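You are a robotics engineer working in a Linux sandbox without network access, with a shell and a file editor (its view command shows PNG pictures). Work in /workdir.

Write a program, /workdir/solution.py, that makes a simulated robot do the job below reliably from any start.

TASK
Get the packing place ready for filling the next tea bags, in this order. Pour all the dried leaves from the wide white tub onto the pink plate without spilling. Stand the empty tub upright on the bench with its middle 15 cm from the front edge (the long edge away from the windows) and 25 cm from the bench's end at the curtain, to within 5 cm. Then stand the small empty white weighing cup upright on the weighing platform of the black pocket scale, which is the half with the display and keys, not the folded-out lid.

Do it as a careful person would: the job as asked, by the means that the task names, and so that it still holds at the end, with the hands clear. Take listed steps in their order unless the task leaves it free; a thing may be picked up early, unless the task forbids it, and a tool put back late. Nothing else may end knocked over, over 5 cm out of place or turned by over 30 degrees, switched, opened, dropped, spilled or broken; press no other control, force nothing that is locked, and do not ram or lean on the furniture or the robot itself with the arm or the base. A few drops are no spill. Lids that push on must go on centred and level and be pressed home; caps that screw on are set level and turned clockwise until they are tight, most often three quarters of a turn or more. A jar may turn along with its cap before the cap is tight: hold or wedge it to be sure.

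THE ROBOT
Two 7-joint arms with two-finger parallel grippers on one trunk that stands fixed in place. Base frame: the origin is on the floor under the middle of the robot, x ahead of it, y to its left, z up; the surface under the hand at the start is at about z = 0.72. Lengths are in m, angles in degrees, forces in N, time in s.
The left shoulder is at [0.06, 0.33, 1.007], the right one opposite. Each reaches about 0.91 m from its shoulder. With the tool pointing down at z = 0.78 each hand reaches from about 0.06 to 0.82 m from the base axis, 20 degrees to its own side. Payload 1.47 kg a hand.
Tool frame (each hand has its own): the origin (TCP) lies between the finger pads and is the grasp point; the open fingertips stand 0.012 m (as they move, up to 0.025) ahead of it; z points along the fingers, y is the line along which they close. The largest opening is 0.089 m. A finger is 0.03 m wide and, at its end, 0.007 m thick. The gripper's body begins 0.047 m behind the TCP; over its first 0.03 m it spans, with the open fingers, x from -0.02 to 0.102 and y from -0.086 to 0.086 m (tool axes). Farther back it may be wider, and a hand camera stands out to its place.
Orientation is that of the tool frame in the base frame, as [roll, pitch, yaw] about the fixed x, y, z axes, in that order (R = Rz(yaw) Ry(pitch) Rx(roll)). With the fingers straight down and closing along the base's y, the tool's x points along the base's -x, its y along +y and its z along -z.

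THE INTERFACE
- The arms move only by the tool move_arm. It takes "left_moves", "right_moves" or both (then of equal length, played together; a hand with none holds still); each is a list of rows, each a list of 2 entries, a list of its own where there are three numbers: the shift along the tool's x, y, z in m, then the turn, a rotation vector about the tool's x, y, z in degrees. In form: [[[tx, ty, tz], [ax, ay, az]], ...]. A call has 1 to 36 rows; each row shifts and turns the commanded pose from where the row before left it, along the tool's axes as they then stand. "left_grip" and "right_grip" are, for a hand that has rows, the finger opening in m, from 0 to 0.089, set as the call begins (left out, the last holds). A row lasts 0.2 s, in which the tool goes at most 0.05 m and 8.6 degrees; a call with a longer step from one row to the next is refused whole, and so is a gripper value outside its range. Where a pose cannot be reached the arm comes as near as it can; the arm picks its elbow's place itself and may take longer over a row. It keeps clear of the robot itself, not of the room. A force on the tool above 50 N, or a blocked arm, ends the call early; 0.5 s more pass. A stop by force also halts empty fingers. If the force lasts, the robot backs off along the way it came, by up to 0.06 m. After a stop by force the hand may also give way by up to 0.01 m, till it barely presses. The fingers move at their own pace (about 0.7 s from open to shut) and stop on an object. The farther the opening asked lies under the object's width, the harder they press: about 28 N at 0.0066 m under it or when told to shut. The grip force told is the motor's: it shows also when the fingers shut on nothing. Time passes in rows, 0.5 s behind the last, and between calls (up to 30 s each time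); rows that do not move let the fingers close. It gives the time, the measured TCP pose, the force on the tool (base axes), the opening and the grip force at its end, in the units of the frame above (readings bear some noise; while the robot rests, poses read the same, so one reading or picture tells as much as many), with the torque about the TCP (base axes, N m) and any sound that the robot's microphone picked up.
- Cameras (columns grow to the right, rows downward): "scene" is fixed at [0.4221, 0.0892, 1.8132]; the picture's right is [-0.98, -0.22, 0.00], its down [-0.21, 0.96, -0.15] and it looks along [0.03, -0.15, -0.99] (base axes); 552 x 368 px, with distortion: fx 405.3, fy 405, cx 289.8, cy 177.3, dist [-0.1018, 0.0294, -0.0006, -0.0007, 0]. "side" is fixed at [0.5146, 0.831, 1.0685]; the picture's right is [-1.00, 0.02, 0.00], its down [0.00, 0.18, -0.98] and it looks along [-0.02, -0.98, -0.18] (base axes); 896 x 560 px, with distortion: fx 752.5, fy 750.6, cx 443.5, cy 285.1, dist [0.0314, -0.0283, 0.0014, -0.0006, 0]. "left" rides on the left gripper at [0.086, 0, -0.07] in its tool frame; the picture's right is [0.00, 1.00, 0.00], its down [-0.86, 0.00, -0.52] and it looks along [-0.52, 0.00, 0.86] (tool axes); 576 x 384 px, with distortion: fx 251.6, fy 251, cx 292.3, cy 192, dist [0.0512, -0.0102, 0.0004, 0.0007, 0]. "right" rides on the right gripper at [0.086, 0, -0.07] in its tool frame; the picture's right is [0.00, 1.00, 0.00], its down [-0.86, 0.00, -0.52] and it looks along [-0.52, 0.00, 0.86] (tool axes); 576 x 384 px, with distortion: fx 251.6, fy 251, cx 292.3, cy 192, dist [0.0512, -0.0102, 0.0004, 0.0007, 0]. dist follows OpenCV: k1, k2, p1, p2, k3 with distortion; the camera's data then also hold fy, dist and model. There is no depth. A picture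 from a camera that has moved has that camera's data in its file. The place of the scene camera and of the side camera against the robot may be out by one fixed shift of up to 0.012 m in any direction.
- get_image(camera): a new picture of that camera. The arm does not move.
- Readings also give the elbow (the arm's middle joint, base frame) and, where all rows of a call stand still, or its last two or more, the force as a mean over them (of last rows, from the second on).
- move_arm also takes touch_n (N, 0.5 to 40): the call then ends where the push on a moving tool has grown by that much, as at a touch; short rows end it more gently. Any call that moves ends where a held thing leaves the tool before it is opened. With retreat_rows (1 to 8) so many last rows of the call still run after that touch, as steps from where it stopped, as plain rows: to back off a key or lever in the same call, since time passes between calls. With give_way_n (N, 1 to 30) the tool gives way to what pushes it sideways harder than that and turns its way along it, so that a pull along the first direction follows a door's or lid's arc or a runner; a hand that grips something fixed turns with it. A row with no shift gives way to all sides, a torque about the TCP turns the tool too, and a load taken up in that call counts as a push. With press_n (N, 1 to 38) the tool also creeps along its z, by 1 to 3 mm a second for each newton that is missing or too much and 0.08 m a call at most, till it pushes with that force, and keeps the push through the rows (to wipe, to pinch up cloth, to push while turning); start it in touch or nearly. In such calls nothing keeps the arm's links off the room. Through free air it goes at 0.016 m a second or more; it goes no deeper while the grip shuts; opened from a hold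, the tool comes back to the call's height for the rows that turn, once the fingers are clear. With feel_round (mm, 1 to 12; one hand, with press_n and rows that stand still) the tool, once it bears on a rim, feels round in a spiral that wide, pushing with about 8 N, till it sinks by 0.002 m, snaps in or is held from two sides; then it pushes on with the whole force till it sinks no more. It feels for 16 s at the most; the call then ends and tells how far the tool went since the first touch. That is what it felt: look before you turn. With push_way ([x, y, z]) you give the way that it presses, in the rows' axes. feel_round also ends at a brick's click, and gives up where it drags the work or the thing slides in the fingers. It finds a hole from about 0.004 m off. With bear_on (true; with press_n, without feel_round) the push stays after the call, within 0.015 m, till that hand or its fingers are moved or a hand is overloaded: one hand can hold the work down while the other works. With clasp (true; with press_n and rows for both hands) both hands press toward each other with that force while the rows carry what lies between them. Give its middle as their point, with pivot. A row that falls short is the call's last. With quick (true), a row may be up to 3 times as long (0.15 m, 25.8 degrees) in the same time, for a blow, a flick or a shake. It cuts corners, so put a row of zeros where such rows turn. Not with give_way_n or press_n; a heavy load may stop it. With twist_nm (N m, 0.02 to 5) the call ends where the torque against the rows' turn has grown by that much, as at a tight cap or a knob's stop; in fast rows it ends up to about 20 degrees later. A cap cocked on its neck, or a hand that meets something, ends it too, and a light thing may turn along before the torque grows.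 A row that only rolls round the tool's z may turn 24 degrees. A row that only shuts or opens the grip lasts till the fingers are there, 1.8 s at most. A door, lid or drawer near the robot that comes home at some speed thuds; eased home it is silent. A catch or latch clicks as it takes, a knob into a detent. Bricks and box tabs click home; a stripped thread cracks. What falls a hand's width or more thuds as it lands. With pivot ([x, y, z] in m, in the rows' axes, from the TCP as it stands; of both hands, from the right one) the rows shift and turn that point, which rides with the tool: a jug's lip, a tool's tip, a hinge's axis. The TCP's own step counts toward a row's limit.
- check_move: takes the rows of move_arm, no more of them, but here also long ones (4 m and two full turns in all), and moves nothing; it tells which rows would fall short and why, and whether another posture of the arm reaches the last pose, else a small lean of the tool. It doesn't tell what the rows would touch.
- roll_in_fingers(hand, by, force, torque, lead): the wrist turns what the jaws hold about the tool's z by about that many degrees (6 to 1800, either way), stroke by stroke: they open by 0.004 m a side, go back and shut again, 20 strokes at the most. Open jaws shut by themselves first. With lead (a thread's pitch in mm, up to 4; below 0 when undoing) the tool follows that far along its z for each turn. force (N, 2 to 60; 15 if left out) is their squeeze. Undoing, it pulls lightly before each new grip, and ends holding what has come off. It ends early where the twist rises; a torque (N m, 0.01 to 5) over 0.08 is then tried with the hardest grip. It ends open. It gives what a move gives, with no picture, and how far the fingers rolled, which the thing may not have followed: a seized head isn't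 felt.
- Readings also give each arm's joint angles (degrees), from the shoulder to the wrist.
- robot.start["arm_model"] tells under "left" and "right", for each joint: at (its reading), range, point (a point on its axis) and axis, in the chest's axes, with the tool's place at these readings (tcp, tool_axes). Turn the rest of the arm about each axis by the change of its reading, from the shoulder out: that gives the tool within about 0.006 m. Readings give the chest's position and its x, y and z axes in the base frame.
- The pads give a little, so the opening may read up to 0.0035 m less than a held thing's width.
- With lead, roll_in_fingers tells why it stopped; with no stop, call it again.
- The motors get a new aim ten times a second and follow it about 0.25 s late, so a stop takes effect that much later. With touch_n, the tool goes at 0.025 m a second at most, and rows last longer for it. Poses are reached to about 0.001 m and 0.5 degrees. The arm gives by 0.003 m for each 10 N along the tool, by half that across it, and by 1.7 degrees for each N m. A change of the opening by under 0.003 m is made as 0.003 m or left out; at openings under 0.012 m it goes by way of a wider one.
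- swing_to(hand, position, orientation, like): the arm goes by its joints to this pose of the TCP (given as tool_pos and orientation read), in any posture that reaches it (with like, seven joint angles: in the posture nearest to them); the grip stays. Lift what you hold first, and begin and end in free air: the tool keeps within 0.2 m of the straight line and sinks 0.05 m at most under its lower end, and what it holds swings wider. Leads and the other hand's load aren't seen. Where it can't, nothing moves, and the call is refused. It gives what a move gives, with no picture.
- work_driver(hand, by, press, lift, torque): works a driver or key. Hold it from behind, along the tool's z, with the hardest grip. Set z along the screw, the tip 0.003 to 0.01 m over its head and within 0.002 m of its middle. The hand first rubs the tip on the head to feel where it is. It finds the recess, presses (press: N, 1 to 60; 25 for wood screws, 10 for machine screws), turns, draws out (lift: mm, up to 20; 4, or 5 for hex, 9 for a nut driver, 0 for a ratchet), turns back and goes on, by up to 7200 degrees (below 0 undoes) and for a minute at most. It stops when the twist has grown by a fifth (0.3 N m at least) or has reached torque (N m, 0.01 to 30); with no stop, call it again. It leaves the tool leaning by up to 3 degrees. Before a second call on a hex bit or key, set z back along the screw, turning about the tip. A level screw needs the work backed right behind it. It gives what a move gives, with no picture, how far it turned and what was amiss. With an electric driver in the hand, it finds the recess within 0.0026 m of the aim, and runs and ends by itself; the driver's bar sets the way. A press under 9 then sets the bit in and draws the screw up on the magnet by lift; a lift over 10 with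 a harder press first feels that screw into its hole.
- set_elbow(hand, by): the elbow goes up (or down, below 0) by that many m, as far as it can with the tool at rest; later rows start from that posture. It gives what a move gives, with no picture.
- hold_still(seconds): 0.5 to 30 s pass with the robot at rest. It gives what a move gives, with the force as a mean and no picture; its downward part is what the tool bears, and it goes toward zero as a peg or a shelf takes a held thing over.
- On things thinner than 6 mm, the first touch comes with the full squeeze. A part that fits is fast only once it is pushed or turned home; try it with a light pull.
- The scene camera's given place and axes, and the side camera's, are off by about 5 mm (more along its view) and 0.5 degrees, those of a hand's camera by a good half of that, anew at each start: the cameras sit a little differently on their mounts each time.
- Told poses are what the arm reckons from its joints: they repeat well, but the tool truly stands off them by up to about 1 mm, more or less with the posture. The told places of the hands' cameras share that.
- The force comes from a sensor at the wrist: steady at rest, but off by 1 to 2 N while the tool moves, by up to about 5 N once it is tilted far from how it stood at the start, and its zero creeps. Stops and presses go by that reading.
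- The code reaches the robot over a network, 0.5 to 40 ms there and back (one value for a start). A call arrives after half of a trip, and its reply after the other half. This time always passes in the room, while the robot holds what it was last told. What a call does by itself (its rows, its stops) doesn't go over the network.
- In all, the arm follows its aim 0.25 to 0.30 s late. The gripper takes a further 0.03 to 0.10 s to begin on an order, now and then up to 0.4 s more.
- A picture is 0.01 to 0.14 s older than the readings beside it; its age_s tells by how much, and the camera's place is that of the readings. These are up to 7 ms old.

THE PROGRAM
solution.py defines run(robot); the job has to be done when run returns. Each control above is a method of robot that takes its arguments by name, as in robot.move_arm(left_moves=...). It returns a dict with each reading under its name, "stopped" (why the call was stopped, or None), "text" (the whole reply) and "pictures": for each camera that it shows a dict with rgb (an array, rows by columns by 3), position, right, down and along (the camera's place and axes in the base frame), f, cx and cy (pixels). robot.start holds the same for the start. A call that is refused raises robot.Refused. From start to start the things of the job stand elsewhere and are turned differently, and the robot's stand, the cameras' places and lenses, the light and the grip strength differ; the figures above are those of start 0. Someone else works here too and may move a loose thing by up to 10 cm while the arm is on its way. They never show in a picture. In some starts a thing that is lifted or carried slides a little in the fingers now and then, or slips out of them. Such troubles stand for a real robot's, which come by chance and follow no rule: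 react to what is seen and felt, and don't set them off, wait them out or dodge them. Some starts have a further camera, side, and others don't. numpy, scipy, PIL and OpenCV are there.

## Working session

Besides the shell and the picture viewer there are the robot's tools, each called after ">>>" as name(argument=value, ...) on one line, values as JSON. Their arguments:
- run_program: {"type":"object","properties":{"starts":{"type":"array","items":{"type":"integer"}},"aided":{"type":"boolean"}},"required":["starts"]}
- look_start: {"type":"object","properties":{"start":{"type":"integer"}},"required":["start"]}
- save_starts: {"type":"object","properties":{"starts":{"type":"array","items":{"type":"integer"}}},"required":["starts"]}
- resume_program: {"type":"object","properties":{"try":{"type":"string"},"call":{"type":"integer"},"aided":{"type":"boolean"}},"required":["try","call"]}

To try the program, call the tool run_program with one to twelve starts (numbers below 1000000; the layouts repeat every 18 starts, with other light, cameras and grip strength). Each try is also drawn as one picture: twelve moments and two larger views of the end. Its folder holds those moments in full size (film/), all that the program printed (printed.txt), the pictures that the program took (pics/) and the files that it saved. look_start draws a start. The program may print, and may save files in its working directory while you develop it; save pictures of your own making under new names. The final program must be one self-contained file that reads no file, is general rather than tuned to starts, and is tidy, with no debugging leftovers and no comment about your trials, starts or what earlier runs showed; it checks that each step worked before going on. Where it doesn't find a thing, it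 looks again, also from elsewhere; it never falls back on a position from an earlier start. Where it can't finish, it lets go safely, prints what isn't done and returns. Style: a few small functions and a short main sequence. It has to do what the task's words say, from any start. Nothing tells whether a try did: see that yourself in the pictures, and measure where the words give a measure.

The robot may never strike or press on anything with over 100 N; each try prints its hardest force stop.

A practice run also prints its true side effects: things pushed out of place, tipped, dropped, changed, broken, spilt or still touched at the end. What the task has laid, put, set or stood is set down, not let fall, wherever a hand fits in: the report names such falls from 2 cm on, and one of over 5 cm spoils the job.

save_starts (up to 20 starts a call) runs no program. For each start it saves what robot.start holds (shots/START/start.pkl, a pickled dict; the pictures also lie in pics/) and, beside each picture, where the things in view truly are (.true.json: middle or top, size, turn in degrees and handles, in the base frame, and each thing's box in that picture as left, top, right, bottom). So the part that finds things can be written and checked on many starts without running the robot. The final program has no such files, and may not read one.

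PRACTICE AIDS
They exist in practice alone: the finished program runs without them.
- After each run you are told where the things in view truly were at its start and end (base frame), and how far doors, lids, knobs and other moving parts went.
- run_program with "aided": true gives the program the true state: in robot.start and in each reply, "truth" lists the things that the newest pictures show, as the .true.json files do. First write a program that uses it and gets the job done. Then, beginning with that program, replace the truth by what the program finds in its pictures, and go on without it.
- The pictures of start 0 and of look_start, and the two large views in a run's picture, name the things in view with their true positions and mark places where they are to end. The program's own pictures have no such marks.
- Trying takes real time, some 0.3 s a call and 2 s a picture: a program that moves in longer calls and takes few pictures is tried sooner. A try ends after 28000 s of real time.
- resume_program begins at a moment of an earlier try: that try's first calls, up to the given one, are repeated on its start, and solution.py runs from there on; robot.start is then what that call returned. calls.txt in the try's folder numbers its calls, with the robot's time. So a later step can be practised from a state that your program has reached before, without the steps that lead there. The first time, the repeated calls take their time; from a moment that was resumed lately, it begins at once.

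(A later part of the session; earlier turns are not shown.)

View /workdir/v/a.png

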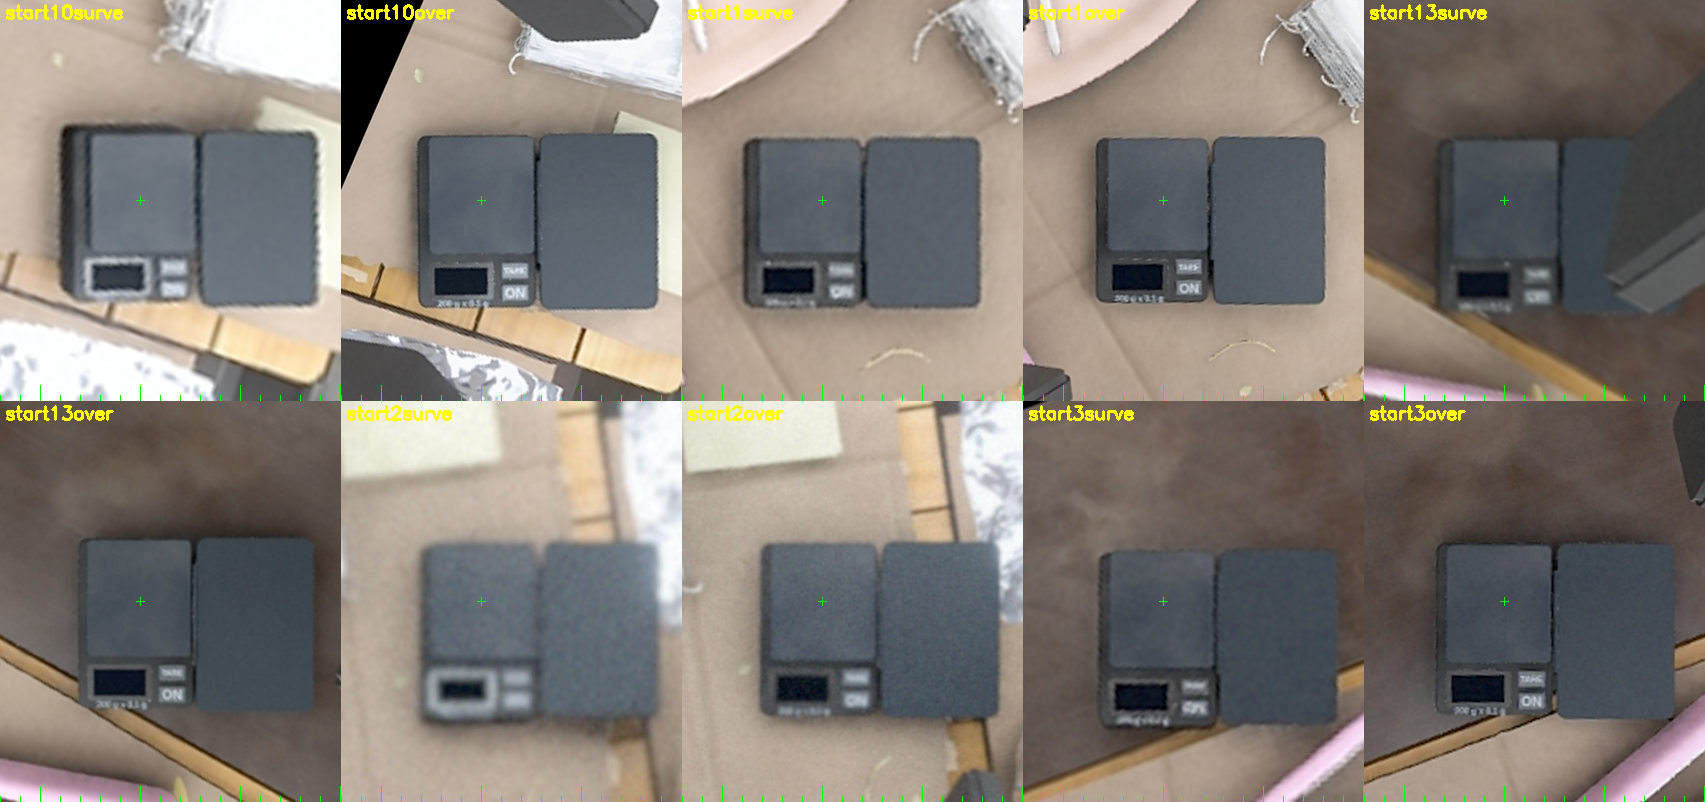

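```bash
cd /workdir && ls && cat devlib.py && cat e2.py && cat vis0.py && cat mont.py showlog.py
```

```text
devlib.py
e1.py
e2.py
e3.py
kin.py
mont.py
pics
reach.py
runs
shots
showlog.py
sim.py
simpour.py
solution.py
start0
summ.py
v
vis0.py
import numpy as np, cv2, pickle, json
from scipy.spatial.transform import Rotation as Rot
np.set_printoptions(precision=4,suppress=True,linewidth=170)
UP=np.array([0,0,1.])
def unit(v): v=np.asarray(v,float); return v/np.linalg.norm(v)
def heading(a): return np.array([np.cos(np.radians(a)),np.sin(np.radians(a)),0])
def turn(axis,deg): return Rot.from_rotvec(unit(axis)*np.radians(deg)).as_matrix()
DOWN=np.diag([-1.,1,-1])
def frame(R,p):
    T=np.eye(4);T[:3,:3]=R;T[:3,3]=p;return T
class Arm:
    def __init__(s,robot,hand): s.robot,s.hand,s.r=robot,hand,robot.start
    def pose(s): return frame(Rot.from_euler('xyz',s.r[s.hand+'_orientation'],degrees=True).as_matrix(),s.r[s.hand+'_tool_pos'])
    def rows(s,poses,step=0.04,ang=7.):
        cur=s.pose();rows=[]
        for T in poses:
            rv=Rot.from_matrix(cur[:3,:3].T@T[:3,:3]).as_rotvec(degrees=True)
            d=T[:3,3]-cur[:3,3]
            n=int(max(1,np.ceil(np.linalg.norm(d)/step),np.ceil(np.linalg.norm(rv)/ang)))
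            R=cur[:3,:3]
            for i in range(n):
                rows.append([(R.T@d/n).tolist(),(rv/n).tolist()])
                R=R@Rot.from_rotvec(rv/n,degrees=True).as_matrix()
            cur=T
        return rows
    def go(s,*poses,grip=None,step=0.04,ang=7.,**kw):
        rows=s.rows(poses,step,ang)
        for i in range(0,len(rows),36):
            a={s.hand+'_moves':rows[i:i+36],**kw}
            if grip is not None:a[s.hand+'_grip']=grip
            s.r=s.robot.move_arm(**a)
            if s.r['stopped']: break
        s.log(poses[-1]);return s.r
    def grip(s,w):
        s.r=s.robot.move_arm(**{s.hand+'_moves':[[[0,0,0],[0,0,0]]],s.hand+'_grip':w});s.log(s.pose());return s.r
    def check(s,*poses):
        return s.robot.check_move(**{s.hand+'_moves':s.rows(poses,1,90)})
    def log(s,T):
        h=s.hand;r=s.r;P=s.pose()
        print(f"t{r['time']:.1f} {h} p{P[:3,3]} err{(P[:3,3]-T[:3,3])*1000} {np.degrees(Rot.from_matrix(P[:3,:3].T@T[:3,:3]).magnitude()):.1f}deg q{r[h+'_joint angles']} F{r[h+'_wrist_force']} w{r[h+'_gripper_width']} g{r[h+'_grasp_force']} {r['stopped'] or ''}")
def truth(r):
    return {t['name']:t for t in r['truth']} if isinstance(r['truth'],list) else r['truth']
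def aim(az,tilt):
    "hand leaning `tilt` degrees towards heading az, camera on the upper side"
    return turn(UP,az)@turn([0,1,0],-tilt)@np.diag([1.,-1,-1])
LOG=[];TH={}
def snap(robot,arm,tag,cam=None):
    cam=cam or arm.hand
    r=robot.get_image(camera=cam);th=truth(r)
    for n in ('leaf tub','weighing cup','plastic plate','scale platform'):
        if n in th:
            a,b=TH.get(n),th[n];c=lambda t:np.array(t.get('centre',t.get('top')))
            if a is None or np.linalg.norm(c(a)-c(b))>0.0015 or a.get('tilt')!=b.get('tilt'): print('   ',tag,n,c(b),b['yaw'],b.get('tilt'))
    TH.update(th)
    LOG.append(dict(tag=tag,cam=cam,pic=r['pictures'][cam],pose=arm.pose(),width=arm.r[arm.hand+'_gripper_width'],truth=dict(TH),seen=list(th)))
def at(n): t=TH[n];return np.array(t.get('centre',t.get('top')))
def swing(arm,T,like):
    arm.r=arm.robot.swing_to(hand=arm.hand,position=T[:3,3].tolist(),orientation=Rot.from_matrix(T[:3,:3]).as_euler('xyz',degrees=True).tolist(),like=like);arm.log(T)
def elbow(arm):
    try: arm.r=arm.robot.set_elbow(hand=arm.hand,by=0.2);arm.log(arm.pose())
    except arm.robot.Refused as e: print('refused',e)
def shifted(T,d): T=T.copy();T[:3,3]+=d;return T
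def run(robot):
    import contextlib
    try:
        with open('out.txt','w') as f,contextlib.redirect_stdout(f): job(robot)
    finally: pickle.dump(LOG,open('log.pkl','wb'))
def job(robot):
    TH.update(truth(robot.start))
    L=Arm(robot,'left');A=Arm(robot,'right')
    sw(A,frame(aim(0,20),[0.40,-0.48,1.05]));L.r=A.r
    sw(L,frame(aim(0,15),[0.44,0.10,1.12]))
    snap(robot,L,'surveyL');snap(robot,L,'scene0','scene')
    L.go(frame(aim(0,35),[0.66,0.10,1.05]));snap(robot,L,'plate')
    az=-58;u=heading(az);side=np.cross(UP,u)
    R=turn(side,6)@aim(az+90,0)
    for k in range(4):
        tub=at('leaf tub');tub[2]=0.72
        G=frame(R,tub+u*0.0565+UP*0.055)
        (sw(L,shifted(G,-0.08*R[:,2])) if k==0 else L.go(shifted(G,-0.08*R[:,2])));L.grip(0.04);snap(robot,L,'hover tub')
        if np.linalg.norm((at('leaf tub')-tub)[:2])<0.003:break
    hold=np.linalg.inv(frame(np.eye(3),tub))@G
    L.go(G,step=0.02);snap(robot,L,'at tub')
    L.grip(0.0)
    L.go(shifted(G,UP*0.05),step=0.015);snap(robot,L,'lifted')
    plate=at('plastic plate');lip=-u*0.059+UP*0.056
    back=unit([0.06-plate[0],0.33-plate[1],0])
    def tp(t):
        p=plate+back*np.interp(t,[20,40,50,60,70],[0.22,0.11,0.07,0.04,0.01]);p[2]=np.interp(t,[20,50,70,100,110,120,130],[0.82,0.80,0.78,0.775,0.78,0.80,0.84])
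        Rt=turn(side,-t);return frame(Rt,p-Rt@lip)@hold
    L.go(tp(20),step=0.025,ang=4);elbow(L);snap(robot,L,'t20')
    L.go(*[tp(t) for t in (30,40,50,60)],step=0.02,ang=4);elbow(L);snap(robot,L,'t60')
    L.go(*[tp(t) for t in (70,80,90)],step=0.02,ang=2);elbow(L);snap(robot,L,'t90')
    L.go(*[tp(t) for t in (100,110,120)],step=0.02,ang=1.5);snap(robot,L,'t120');snap(robot,L,'t120','side')
    L.go(*[tp(t) for t in range(110,19,-10)],step=0.03,ang=6);snap(robot,L,'back')
    b=at('packing bench');goal=np.array([b[0]-0.355+0.15,b[1]+0.66-0.25,0.72])
    P=frame(np.eye(3),goal)@hold
    L.go(shifted(P,UP*0.05),shifted(P,UP*0.012),step=0.03);snap(robot,L,'over goal')
    L.go(shifted(P,-UP*0.008),step=0.003,touch_n=3)
    L.grip(0.035);L.go(shifted(L.pose(),-0.09*R[:,2]),step=0.025);snap(robot,L,'left tub')
    L.go(shifted(L.pose(),UP*0.1));sw(L,frame(aim(0,20),[0.40,0.42,1.05]));A.r=L.r
    sw(A,frame(aim(0,15),[0.44,-0.2,1.12]));snap(robot,A,'surveyR');snap(robot,A,'scene1','scene')
    A.go(frame(aim(0,35),[0.62,-0.15,1.05]));snap(robot,A,'surveyR2')
    S=np.array([0.06,-0.33,1.007])
    def reach(T):
        t=T[:3,2];v=T[:3,3]-0.247*t-S;a=v@t;return np.hypot(a,np.linalg.norm(v-a*t)-0.076)
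    def cuppose(c,az,beta):
        R=aim(az,beta);return frame(R,c+UP*0.033-0.006*R[:,2])
    def placing(bs):
        for a in range(-25,11,5):
            for b in bs:
                if reach(cuppose(at('scale platform'),a,b))<0.638:return cuppose(at('scale platform'),a,b),b,a
    P,beta,paz=placing((35,45,55));print('beta',beta,paz)
    A.go(shifted(P,UP*0.08-0.06*heading(paz)));snap(robot,A,'over scale')
    A.go(frame(aim(0,beta),[0.58,-0.17,0.92]))
    for k in range(4):
        cup=at('weighing cup');cup[2]=0.72
        for a in range(0,150,10):
            G=cuppose(cup,a,beta)
            if reach(G)>0.30:break
        print('cup az',a,reach(G))
        (sw(A,shifted(G,UP*0.1)) if k==0 else A.go(shifted(G,UP*0.1)));snap(robot,A,'hover cup')
        if np.linalg.norm((at('weighing cup')-cup)[:2])<0.003:break
    A.go(G,step=0.02);snap(robot,A,'at cup')
    A.grip(0.051)
    A.go(shifted(G,UP*0.05),step=0.015);snap(robot,A,'cup lifted')
    A.go(frame(aim(0,beta),[0.55,-0.17,0.81]),step=0.03);snap(robot,A,'cup mid')
    P,_,paz=placing([beta])
    A.go(shifted(P,UP*0.04-0.11*heading(paz)),step=0.03);snap(robot,A,'before scale')
    P,_,paz=placing([beta])
    A.go(shifted(P,UP*0.03),shifted(P,UP*0.008),step=0.02);snap(robot,A,'above scale')
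    A.go(shifted(P,-UP*0.006),step=0.002,touch_n=2);snap(robot,A,'down','side')
    A.grip(0.075);A.go(shifted(A.pose(),UP*0.05-0.03*P[:3,2]),step=0.015);snap(robot,A,'left cup')
    A.go(frame(aim(0,35),[0.6,-0.17,1.0]));snap(robot,A,'end')
def sw(arm,T):
    sgn=-1 if arm.hand=='left' else 1
    w=T[:3,3]-0.247*T[:3,2]-0.076*T[:3,0]-[0.06,-0.33*sgn,0]
    h=np.degrees(np.arctan2(w[1],w[0]));yaw=np.degrees(np.arctan2(-T[1,1]*0+T[0,1],-T[1,1]))
    like=[sgn*h,20,0,110,0,30,sgn*(h-yaw)];print('like',np.round(like))
    swing(arm,T,like)
import numpy as np,cv2,pickle,glob
def project(pic,P):
    d=np.asarray(P,float)-pic['position']
    z=d@pic['along'];zz=np.maximum(z,1e-3)
    x,y=d@pic['right']/zz,d@pic['down']/zz
    k1,k2,p1,p2,k3=pic['dist'];r2=x*x+y*y
    g=1+r2*(k1+r2*(k2+r2*k3))
    u=pic['f']*(x*g+2*p1*x*y+p2*(r2+2*x*x))+pic['cx']
    v=pic['fy']*(y*g+p1*(r2+2*y*y)+2*p2*x*y)+pic['cy']
    bad=(z<0.01)|(r2>2.2)
    return np.where(bad,-9,u).astype(np.float32),np.where(bad,-9,v).astype(np.float32)
def patch(pic,c,yaw,half,res):
    a=np.arange(-half,half+1e-9,res);X,Y=np.meshgrid(a,-a)
    cs,sn=np.cos(np.radians(yaw)),np.sin(np.radians(yaw))
    P=np.stack([c[0]+cs*X-sn*Y,c[1]+sn*X+cs*Y,X*0+c[2]],-1)
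    return cv2.remap(pic['rgb'],*project(pic,P),cv2.INTER_CUBIC)
def logs(pat):
    for d in sorted(glob.glob(pat)):
        try: L=pickle.load(open(d+'/log.pkl','rb'))
        except FileNotFoundError: continue
        for l in L: l['run']=d.split('/')[-1];yield l
import sys,cv2,numpy as np
def mont(files,cols,out,scale=1.0,labels=None):
    ims=[cv2.imread(f) if isinstance(f,str) else f for f in files]
    ims=[cv2.resize(i,None,fx=scale,fy=scale,interpolation=cv2.INTER_CUBIC if scale>1 else cv2.INTER_AREA) for i in ims]
    h=max(i.shape[0] for i in ims);w=max(i.shape[1] for i in ims)
    rows=(len(ims)+cols-1)//cols
    M=np.zeros((rows*h,cols*w,3),np.uint8)
    for k,i in enumerate(ims):
        i=i.copy()
        if labels: cv2.putText(i,str(labels[k]),(5,18),0,0.6,(0,255,255),2)
        M[k//cols*h:k//cols*h+i.shape[0],k%cols*w:k%cols*w+i.shape[1]]=i
    cv2.imwrite(out,M)
if __name__=='__main__':
    mont(sys.argv[4:],int(sys.argv[2]),sys.argv[1],float(sys.argv[3]),[f.split('/')[-1][:-4] for f in sys.argv[4:]])
import sys,pickle,cv2
from mont import mont
L=pickle.load(open(sys.argv[1]+'/log.pkl','rb'))
tags=sys.argv[4:]
S=[l for l in L if (not tags and l['cam'] in('left','right')) or l['tag'] in tags or l['cam'] in tags]
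ims=[l['pic']['rgb'][:,:,::-1] for l in S]
ims=[cv2.resize(i,(576,int(i.shape[0]*576/i.shape[1])),interpolation=cv2.INTER_AREA) for i in ims]
mont(ims,int(sys.argv[2]),'v/a.png',float(sys.argv[3]),[l['tag'] for l in S])
```

```bash
cd /workdir && cat kin.py sim.py reach.py summ.py; ls runs runs/005_start1; cat shots/0/pics/*left*.true.json | head -150
```

```text
import pickle,numpy as np
from scipy.spatial.transform import Rotation as Rot
st=pickle.load(open('/workdir/shots/0/start.pkl','rb'))
AM=st['arm_model']; CH=np.array([0,0,1.0067])
def fk(hand,q):
    m=AM[hand]; R=np.eye(3); t=np.zeros(3); pts=[];axs=[]
    for a,p,ax,qq in zip(m['at'],m['point'],m['axis'],q):
        p=np.array(p);ax=np.array(ax)/np.linalg.norm(ax)
        pts.append(R@p+t+CH);axs.append(R@ax)
        r=Rot.from_rotvec(ax*np.radians(qq-a)).as_matrix()
        t=t+R@(p-r@p);R=R@r
    T=Rot.from_matrix(np.array(m['tool_axes']).T).as_matrix()
    return R@np.array(m['tcp'])+t+CH,R@T,np.array(pts),np.array(axs)
def ik(hand,p,R,q0,it=60):
    q=np.array(q0,float);rg=np.array(AM[hand]['range'])
    for _ in range(it):
        P,T,pts,axs=fk(hand,q)
        e=np.r_[p-P,0.3*Rot.from_matrix(R@T.T).as_rotvec()]
        if np.linalg.norm(e)<1e-4:break
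        J=np.r_[np.cross(axs,P-pts).T,0.3*axs.T]
        dq=J.T@np.linalg.solve(J@J.T+1e-4*np.eye(6),e)
        dq*=min(1,0.2/np.abs(dq).max())
        q=np.clip(q+np.degrees(dq),rg[:,0],rg[:,1])
    return q,np.linalg.norm(e)
from kin import *
from devlib import *
def follow(hand,q,poses,step=0.01,ang=2,W=None):
    q=np.array(q,float);out=[]
    P,T,_,_=fk(hand,q);cur=frame(T,P)
    for G in poses:
        rv=Rot.from_matrix(cur[:3,:3].T@G[:3,:3]).as_rotvec(degrees=True);d=G[:3,3]-cur[:3,3]
        n=int(max(1,np.ceil(np.linalg.norm(d)/step),np.ceil(np.linalg.norm(rv)/ang)))
        for i in range(1,n+1):
            q,e=ik(hand,cur[:3,3]+d*i/n,cur[:3,:3]@Rot.from_rotvec(rv*i/n,degrees=True).as_matrix(),q,it=8)
        cur=G;out.append((q.copy(),e))
    return out
if __name__=='__main__':
    import re
    qs=[st['left_joint angles']]
    for l in open('runs/003_start0/printed.txt'):
        m=re.match(r't[\d.]+ left .* q(\[.*?\])',l)
        if m: qs.append(eval(m.group(1)))
    for a,b in zip(qs,qs[1:]):
        P,T,pts,_=fk('left',b)
        print(np.round(follow('left',a,[frame(T,P)])[0][0],1),b,pts[3,2].round(3),pts[5,2].round(3))
from sim import *
S=np.array([0.06,-0.33,1.007])
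def reach(c,beta,az,ahead=0.006):
    t=heading(az)*np.sin(np.radians(beta))-UP*np.cos(np.radians(beta))
    v=c-(0.247+ahead)*t-S;a=v@t;b=np.linalg.norm(v-a*t)
    return np.hypot(a,b-0.076)
P,T,pts,ax=fk('right',[0,0,0,0,0,0,0])
print('max',np.linalg.norm(pts[3]-pts[1])+np.linalg.norm(pts[5]-pts[3]))
for j4 in (-3,0,5,10,20,30,40):
    P,T,pts,ax=fk('right',[0,0,0,j4,0,0,0]);print(j4,np.linalg.norm(pts[5]-pts[1]))
for c in ([0.922,-0.229,0.776],[0.857,-0.236,0.776],[0.849,-0.224,0.776],[0.777,-0.12,0.776]):
    print(c)
    for beta in (35,45,50,55,60,65,70):
        print(beta,np.round([reach(np.array(c),beta,az) for az in (7,0,-5,-10,-15,-20,-30,-40)],3))
import json,glob,pickle,sys
import numpy as np
for s in map(int,sys.argv[1:]):
    th={}
    for f in glob.glob(f'shots/{s}/pics/*.true.json'):
        for t in json.load(open(f))['things']:
            th[t['name']]=t
    st=pickle.load(open(f'shots/{s}/start.pkl','rb'))
    print('---',s,list(st['pictures']),st['left_tool_pos'],st['right_tool_pos'],st['pictures']['scene']['position'])
    for n in ['leaf tub','weighing cup','plastic plate','scale platform','packing bench','mini crimping iron']:
        t=th.get(n)
        if t: print('  ',n,t.get('centre',t.get('top')),t['size'],t['yaw'],t.get('foot_top_z'))
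    print('   other:',[n for n in th if n not in ['leaf tub','weighing cup','plastic plate','scale platform','packing bench','mini crimping iron','dried leaf','crimping iron jaw']])
runs:
003_start0
004_start10
005_start1
005_start13
005_start2
005_start3
005_start5
005_start8
006_start13
007_start13
008_start13
009_start13
010_start13
011_start3

runs/005_start1:
calls.txt
film
film.png
log.pkl
out.txt
pics
printed.txt
solution.py
{"time_s": 0.0, "things": [{"name": "leaf tub", "centre": [0.476, 0.033, 0.748], "size": [0.118, 0.118, 0.056], "yaw": 121.0, "tilt": 0, "foot_top_z": [0.72, 0.776], "box": [201, 132, 271, 197]}, {"name": "plastic plate", "centre": [0.815, 0.01, 0.734], "size": [0.262, 0.262, 0.02], "yaw": -90.0, "tilt": 0, "foot_top_z": [0.723, 0.744], "box": [192, 244, 297, 316]}, {"name": "packing bench", "top": [0.635, -0.31, 0.72], "size": [1.3, 0.7], "yaw": -90.0}, {"name": "weighing cup", "centre": [0.355, -0.223, 0.738], "size": [0.058, 0.058, 0.036], "yaw": -98.0, "tilt": 0, "foot_top_z": [0.72, 0.756], "box": [32, 66, 88, 109]}, {"name": "scale platform", "top": [0.789, -0.178, 0.74], "size": [0.052, 0.058], "yaw": 14.0}, {"name": "crimping iron jaw", "centre": [0.651, -0.143, 0.735], "handles": [[0.65, -0.159, 0.735]], "moves": "turns", "axis": [0.0, 0.0, 1.0], "pivot": [0.682, -0.215, 0.735], "now": 16.0, "shut_open": [16.0, 0.0], "box": [136, 220, 198, 244]}, {"name": "dried leaf", "centre": [0.624, -0.074, 0.724], "size": [0.021, 0.006, 0.001], "yaw": 45.0, "tilt": 0, "foot_top_z": [0.723, 0.725]}, {"name": "dried leaf", "centre": [0.636, -0.062, 0.724], "size": [0.024, 0.006, 0.001], "yaw": 8.0, "tilt": 0, "foot_top_z": [0.723, 0.725]}, {"name": "mini crimping iron", "centre": [0.682, -0.162, 0.735], "size": [0.192, 0.024, 0.022], "yaw": 93.0, "tilt":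 0, "foot_top_z": [0.723, 0.746], "box": [119, 237, 207, 251]}]}
```

```bash
cd /workdir && python3 showlog.py runs/005_start2 4 0.8 && cp v/a.png v/b.png && python3 summ.py 0 1 2 3 4 5 6 7 8 9 10 11 12 13 14 15 16 17 | grep -v other | grep -v iron | cut -c1-150
```

```text
--- 0 ['scene', 'right', 'left', 'side'] [0.3692, 0.1306, 1.0983] [0.4212, -0.1908, 1.0868] [0.4221 0.0892 1.8132]
   leaf tub [0.476, 0.033, 0.748] [0.118, 0.118, 0.056] 121.0 [0.72, 0.776]
   weighing cup [0.355, -0.223, 0.738] [0.058, 0.058, 0.036] -98.0 [0.72, 0.756]
   plastic plate [0.815, 0.01, 0.734] [0.262, 0.262, 0.02] -90.0 [0.723, 0.744]
   scale platform [0.789, -0.178, 0.74] [0.052, 0.058] 14.0 None
   packing bench [0.635, -0.31, 0.72] [1.3, 0.7] -90.0 None
--- 1 ['scene', 'right', 'left', 'side'] [0.4585, 0.0628, 0.9915] [0.4049, -0.3479, 1.0939] [0.2395 0.2292 2.096 ]
   leaf tub [0.302, -0.174, 0.748] [0.118, 0.118, 0.056] -25.0 [0.72, 0.776]
   weighing cup [0.417, -0.399, 0.738] [0.058, 0.058, 0.036] -146.0 [0.72, 0.756]
   plastic plate [0.765, 0.01, 0.734] [0.262, 0.262, 0.02] -90.0 [0.723, 0.744]
   scale platform [0.751, -0.189, 0.74] [0.052, 0.058] -31.0 None
   packing bench [0.585, -0.31, 0.72] [1.3, 0.7] -90.0 None
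--- 2 ['scene', 'right', 'left', 'side'] [0.372, 0.1194, 1.0775] [0.3677, -0.1351, 1.0734] [0.4828 0.2356 1.8354]
   leaf tub [0.466, 0.257, 0.748] [0.118, 0.118, 0.056] 96.0 [0.72, 0.776]
   weighing cup [0.406, -0.251, 0.738] [0.058, 0.058, 0.036] 139.0 [0.72, 0.756]
   plastic plate [0.765, 0.06, 0.734] [0.262, 0.262, 0.02] -90.0 [0.723, 0.744]
   scale platform [0.849, -0.224, 0.74] [0.052, 0.058] -99.0 None
   packing bench [0.585, -0.26, 0.72] [1.3, 0.7] -90.0 None
--- 3 ['scene', 'right', 'left', 'side'] [0.3415, 0.1916, 1.1159] [0.4185, -0.1981, 1.0647] [0.821  0.0688 1.7712]
   leaf tub [0.339, 0.178, 0.748] [0.118, 0.118, 0.056] -26.0 [0.72, 0.776]
   weighing cup [0.317, -0.224, 0.738] [0.058, 0.058, 0.036] 68.0 [0.72, 0.756]
   plastic plate [0.765, 0.06, 0.734] [0.262, 0.262, 0.02] -90.0 [0.723, 0.744]
   scale platform [0.493, -0.12, 0.737] [0.052, 0.058] 69.0 None
   packing bench [0.585, -0.26, 0.72] [1.3, 0.7] -90.0 None
--- 4 ['scene', 'right', 'left', 'side'] [0.3533, 0.1706, 1.1056] [0.4429, -0.1345, 1.0646] [0.5191 0.1753 1.8179]
   leaf tub [0.49, 0.267, 0.748] [0.118, 0.118, 0.056] 137.0 [0.72, 0.776]
   weighing cup [0.46, -0.094, 0.738] [0.058, 0.058, 0.036] -139.0 [0.72, 0.756]
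   plastic plate [0.765, 0.06, 0.734] [0.262, 0.262, 0.02] -90.0 [0.723, 0.744]
   scale platform [0.77, -0.144, 0.74] [0.052, 0.058] -3.0 None
   packing bench [0.585, -0.26, 0.72] [1.3, 0.7] -90.0 None
--- 5 ['scene', 'right', 'left', 'side'] [0.4295, 0.172, 1.0146] [0.4468, -0.1214, 1.0479] [0.9328 0.1409 2.13  ]
   leaf tub [0.528, 0.223, 0.748] [0.118, 0.118, 0.056] 20.0 [0.72, 0.776]
   weighing cup [0.578, -0.059, 0.738] [0.058, 0.058, 0.036] 180.0 [0.72, 0.756]
   plastic plate [0.815, 0.06, 0.734] [0.262, 0.262, 0.02] -90.0 [0.723, 0.744]
   scale platform [0.857, -0.236, 0.74] [0.052, 0.058] 106.0 None
   packing bench [0.635, -0.26, 0.72] [1.3, 0.7] -90.0 None
--- 6 ['scene', 'right', 'left', 'side'] [0.3531, 0.1691, 1.1014] [0.3676, -0.1346, 1.0762] [0.744  0.0115 1.821 ]
   leaf tub [0.375, 0.164, 0.748] [0.118, 0.118, 0.056] 162.0 [0.72, 0.776]
   weighing cup [0.336, -0.094, 0.738] [0.058, 0.058, 0.036] -166.0 [0.72, 0.756]
   plastic plate [0.815, 0.06, 0.734] [0.262, 0.262, 0.02] -90.0 [0.723, 0.744]
   scale platform [0.777, -0.12, 0.74] [0.052, 0.058] -96.0 None
   packing bench [0.635, -0.26, 0.72] [1.3, 0.7] -90.0 None
--- 7 ['scene', 'right', 'left', 'side'] [0.3838, 0.0782, 1.057] [0.381, -0.2623, 1.0992] [0.7233 0.0177 1.7848]
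   leaf tub [0.392, -0.039, 0.748] [0.118, 0.118, 0.056] -153.0 [0.72, 0.776]
   weighing cup [0.504, -0.288, 0.738] [0.058, 0.058, 0.036] -47.0 [0.72, 0.756]
   plastic plate [0.815, 0.01, 0.734] [0.262, 0.262, 0.02] -90.0 [0.723, 0.744]
   scale platform [0.752, -0.172, 0.74] [0.052, 0.058] 6.0 None
   packing bench [0.635, -0.31, 0.72] [1.3, 0.7] -90.0 None
--- 8 ['scene', 'right', 'left', 'side'] [0.4518, 0.0999, 1.0139] [0.3822, -0.261, 1.0575] [ 0.4614 -0.1776  1.8452]
   leaf tub [0.398, -0.194, 0.748] [0.118, 0.118, 0.056] 46.0 [0.72, 0.776]
   weighing cup [0.254, -0.13, 0.738] [0.058, 0.058, 0.036] 89.0 [0.72, 0.756]
   plastic plate [0.765, 0.01, 0.734] [0.262, 0.262, 0.02] -90.0 [0.723, 0.744]
   scale platform [0.752, -0.205, 0.74] [0.052, 0.058] -82.0 None
   packing bench [0.585, -0.31, 0.72] [1.3, 0.7] -90.0 None
--- 9 ['scene', 'right', 'left', 'side'] [0.3932, 0.2443, 1.0449] [0.4491, -0.1111, 1.0357] [ 0.6003 -0.1301  1.8743]
   leaf tub [0.323, 0.252, 0.748] [0.118, 0.118, 0.056] 59.0 [0.72, 0.776]
   weighing cup [0.329, -0.334, 0.738] [0.058, 0.058, 0.036] 141.0 [0.72, 0.756]
   plastic plate [0.765, 0.11, 0.734] [0.262, 0.262, 0.02] -90.0 [0.723, 0.744]
   scale platform [0.727, -0.07, 0.74] [0.052, 0.058] -96.0 None
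   packing bench [0.585, -0.21, 0.72] [1.3, 0.7] -90.0 None
--- 10 ['scene', 'right', 'left', 'side'] [0.3798, 0.0962, 1.0715] [0.4046, -0.2244, 1.0302] [0.7583 0.1937 1.8069]
   leaf tub [0.404, 0.044, 0.748] [0.118, 0.118, 0.056] 17.0 [0.72, 0.776]
   weighing cup [0.49, -0.243, 0.738] [0.058, 0.058, 0.036] -45.0 [0.72, 0.756]
   plastic plate [0.815, 0.06, 0.734] [0.262, 0.262, 0.02] -90.0 [0.723, 0.744]
   scale platform [0.922, -0.229, 0.74] [0.052, 0.058] 18.0 None
   packing bench [0.635, -0.26, 0.72] [1.3, 0.7] -90.0 None
--- 11 ['scene', 'right', 'left', 'side'] [0.4055, 0.2236, 1.0815] [0.359, -0.1561, 1.1067] [ 0.5286 -0.2991  1.7841]
   leaf tub [0.378, 0.037, 0.748] [0.118, 0.118, 0.056] -105.0 [0.72, 0.776]
   weighing cup [0.304, -0.199, 0.738] [0.058, 0.058, 0.036] -138.0 [0.72, 0.756]
   plastic plate [0.765, 0.11, 0.734] [0.262, 0.262, 0.02] -90.0 [0.723, 0.744]
   scale platform [0.727, -0.07, 0.74] [0.052, 0.058] -96.0 None
   packing bench [0.585, -0.21, 0.72] [1.3, 0.7] -90.0 None
--- 12 ['scene', 'right', 'left', 'side'] [0.4006, 0.2316, 1.0676] [0.3767, -0.1067, 1.0971] [0.8476 0.1034 1.7442]
   leaf tub [0.506, 0.291, 0.748] [0.118, 0.118, 0.056] 0.0 [0.72, 0.776]
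   weighing cup [0.533, 0.025, 0.738] [0.058, 0.058, 0.036] -86.0 [0.72, 0.756]
   plastic plate [0.765, 0.11, 0.734] [0.262, 0.262, 0.02] -90.0 [0.723, 0.744]
   scale platform [0.747, -0.108, 0.74] [0.052, 0.058] -72.0 None
   packing bench [0.585, -0.21, 0.72] [1.3, 0.7] -90.0 None
--- 13 ['scene', 'right', 'left', 'side'] [0.3405, 0.1925, 1.1216] [0.4502, -0.1069, 1.0488] [0.8706 0.4319 2.0913]
   leaf tub [0.469, 0.138, 0.748] [0.118, 0.118, 0.056] -12.0 [0.72, 0.776]
   weighing cup [0.393, -0.103, 0.738] [0.058, 0.058, 0.036] -169.0 [0.72, 0.756]
   plastic plate [0.865, 0.11, 0.734] [0.262, 0.262, 0.02] -90.0 [0.723, 0.744]
   scale platform [0.593, -0.045, 0.737] [0.052, 0.058] 119.0 None
   packing bench [0.685, -0.21, 0.72] [1.3, 0.7] -90.0 None
--- 14 ['scene', 'right', 'left', 'side'] [0.426, 0.1815, 1.0622] [0.4233, -0.1864, 1.0218] [ 0.4754 -0.3536  1.7624]
   leaf tub [0.519, 0.209, 0.748] [0.118, 0.118, 0.056] -36.0 [0.72, 0.776]
   weighing cup [0.493, -0.409, 0.738] [0.058, 0.058, 0.036] 13.0 [0.72, 0.756]
   plastic plate [0.815, 0.01, 0.734] [0.262, 0.262, 0.02] -90.0 [0.723, 0.744]
   scale platform [0.79, -0.208, 0.74] [0.052, 0.058] -100.0 None
   packing bench [0.635, -0.31, 0.72] [1.3, 0.7] -90.0 None
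--- 15 ['scene', 'right', 'left', 'side'] [0.3741, 0.1157, 1.082] [0.3923, -0.2455, 1.0524] [ 0.8236 -0.0996  1.7991]
   leaf tub [0.368, -0.057, 0.748] [0.118, 0.118, 0.056] -132.0 [0.72, 0.776]
   weighing cup [0.494, -0.432, 0.738] [0.058, 0.058, 0.036] -18.0 [0.72, 0.756]
   plastic plate [0.765, 0.01, 0.734] [0.262, 0.262, 0.02] -90.0 [0.723, 0.744]
   scale platform [0.727, -0.17, 0.74] [0.052, 0.058] -96.0 None
   packing bench [0.585, -0.31, 0.72] [1.3, 0.7] -90.0 None
--- 16 ['scene', 'right', 'left', 'side'] [0.4245, 0.1845, 1.0812] [0.4373, -0.1524, 1.0552] [ 0.4269 -0.0718  1.8083]
   leaf tub [0.446, 0.123, 0.748] [0.118, 0.118, 0.056] 91.0 [0.72, 0.776]
   weighing cup [0.336, -0.14, 0.738] [0.058, 0.058, 0.036] 50.0 [0.72, 0.756]
   plastic plate [0.765, 0.11, 0.734] [0.262, 0.262, 0.02] -90.0 [0.723, 0.744]
   scale platform [0.754, -0.109, 0.74] [0.052, 0.058] 88.0 None
   packing bench [0.585, -0.21, 0.72] [1.3, 0.7] -90.0 None
--- 17 ['scene', 'right', 'left', 'side'] [0.4338, 0.1601, 1.0249] [0.4237, -0.1861, 1.0302] [0.6667 0.0036 1.8127]
   leaf tub [0.358, 0.028, 0.748] [0.118, 0.118, 0.056] -154.0 [0.72, 0.776]
   weighing cup [0.546, -0.276, 0.738] [0.058, 0.058, 0.036] 50.0 [0.72, 0.756]
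   plastic plate [0.815, 0.01, 0.734] [0.262, 0.262, 0.02] -90.0 [0.723, 0.744]
   scale platform [0.782, -0.186, 0.74] [0.052, 0.058] -28.0 None
   packing bench [0.635, -0.31, 0.72] [1.3, 0.7] -90.0 None
```

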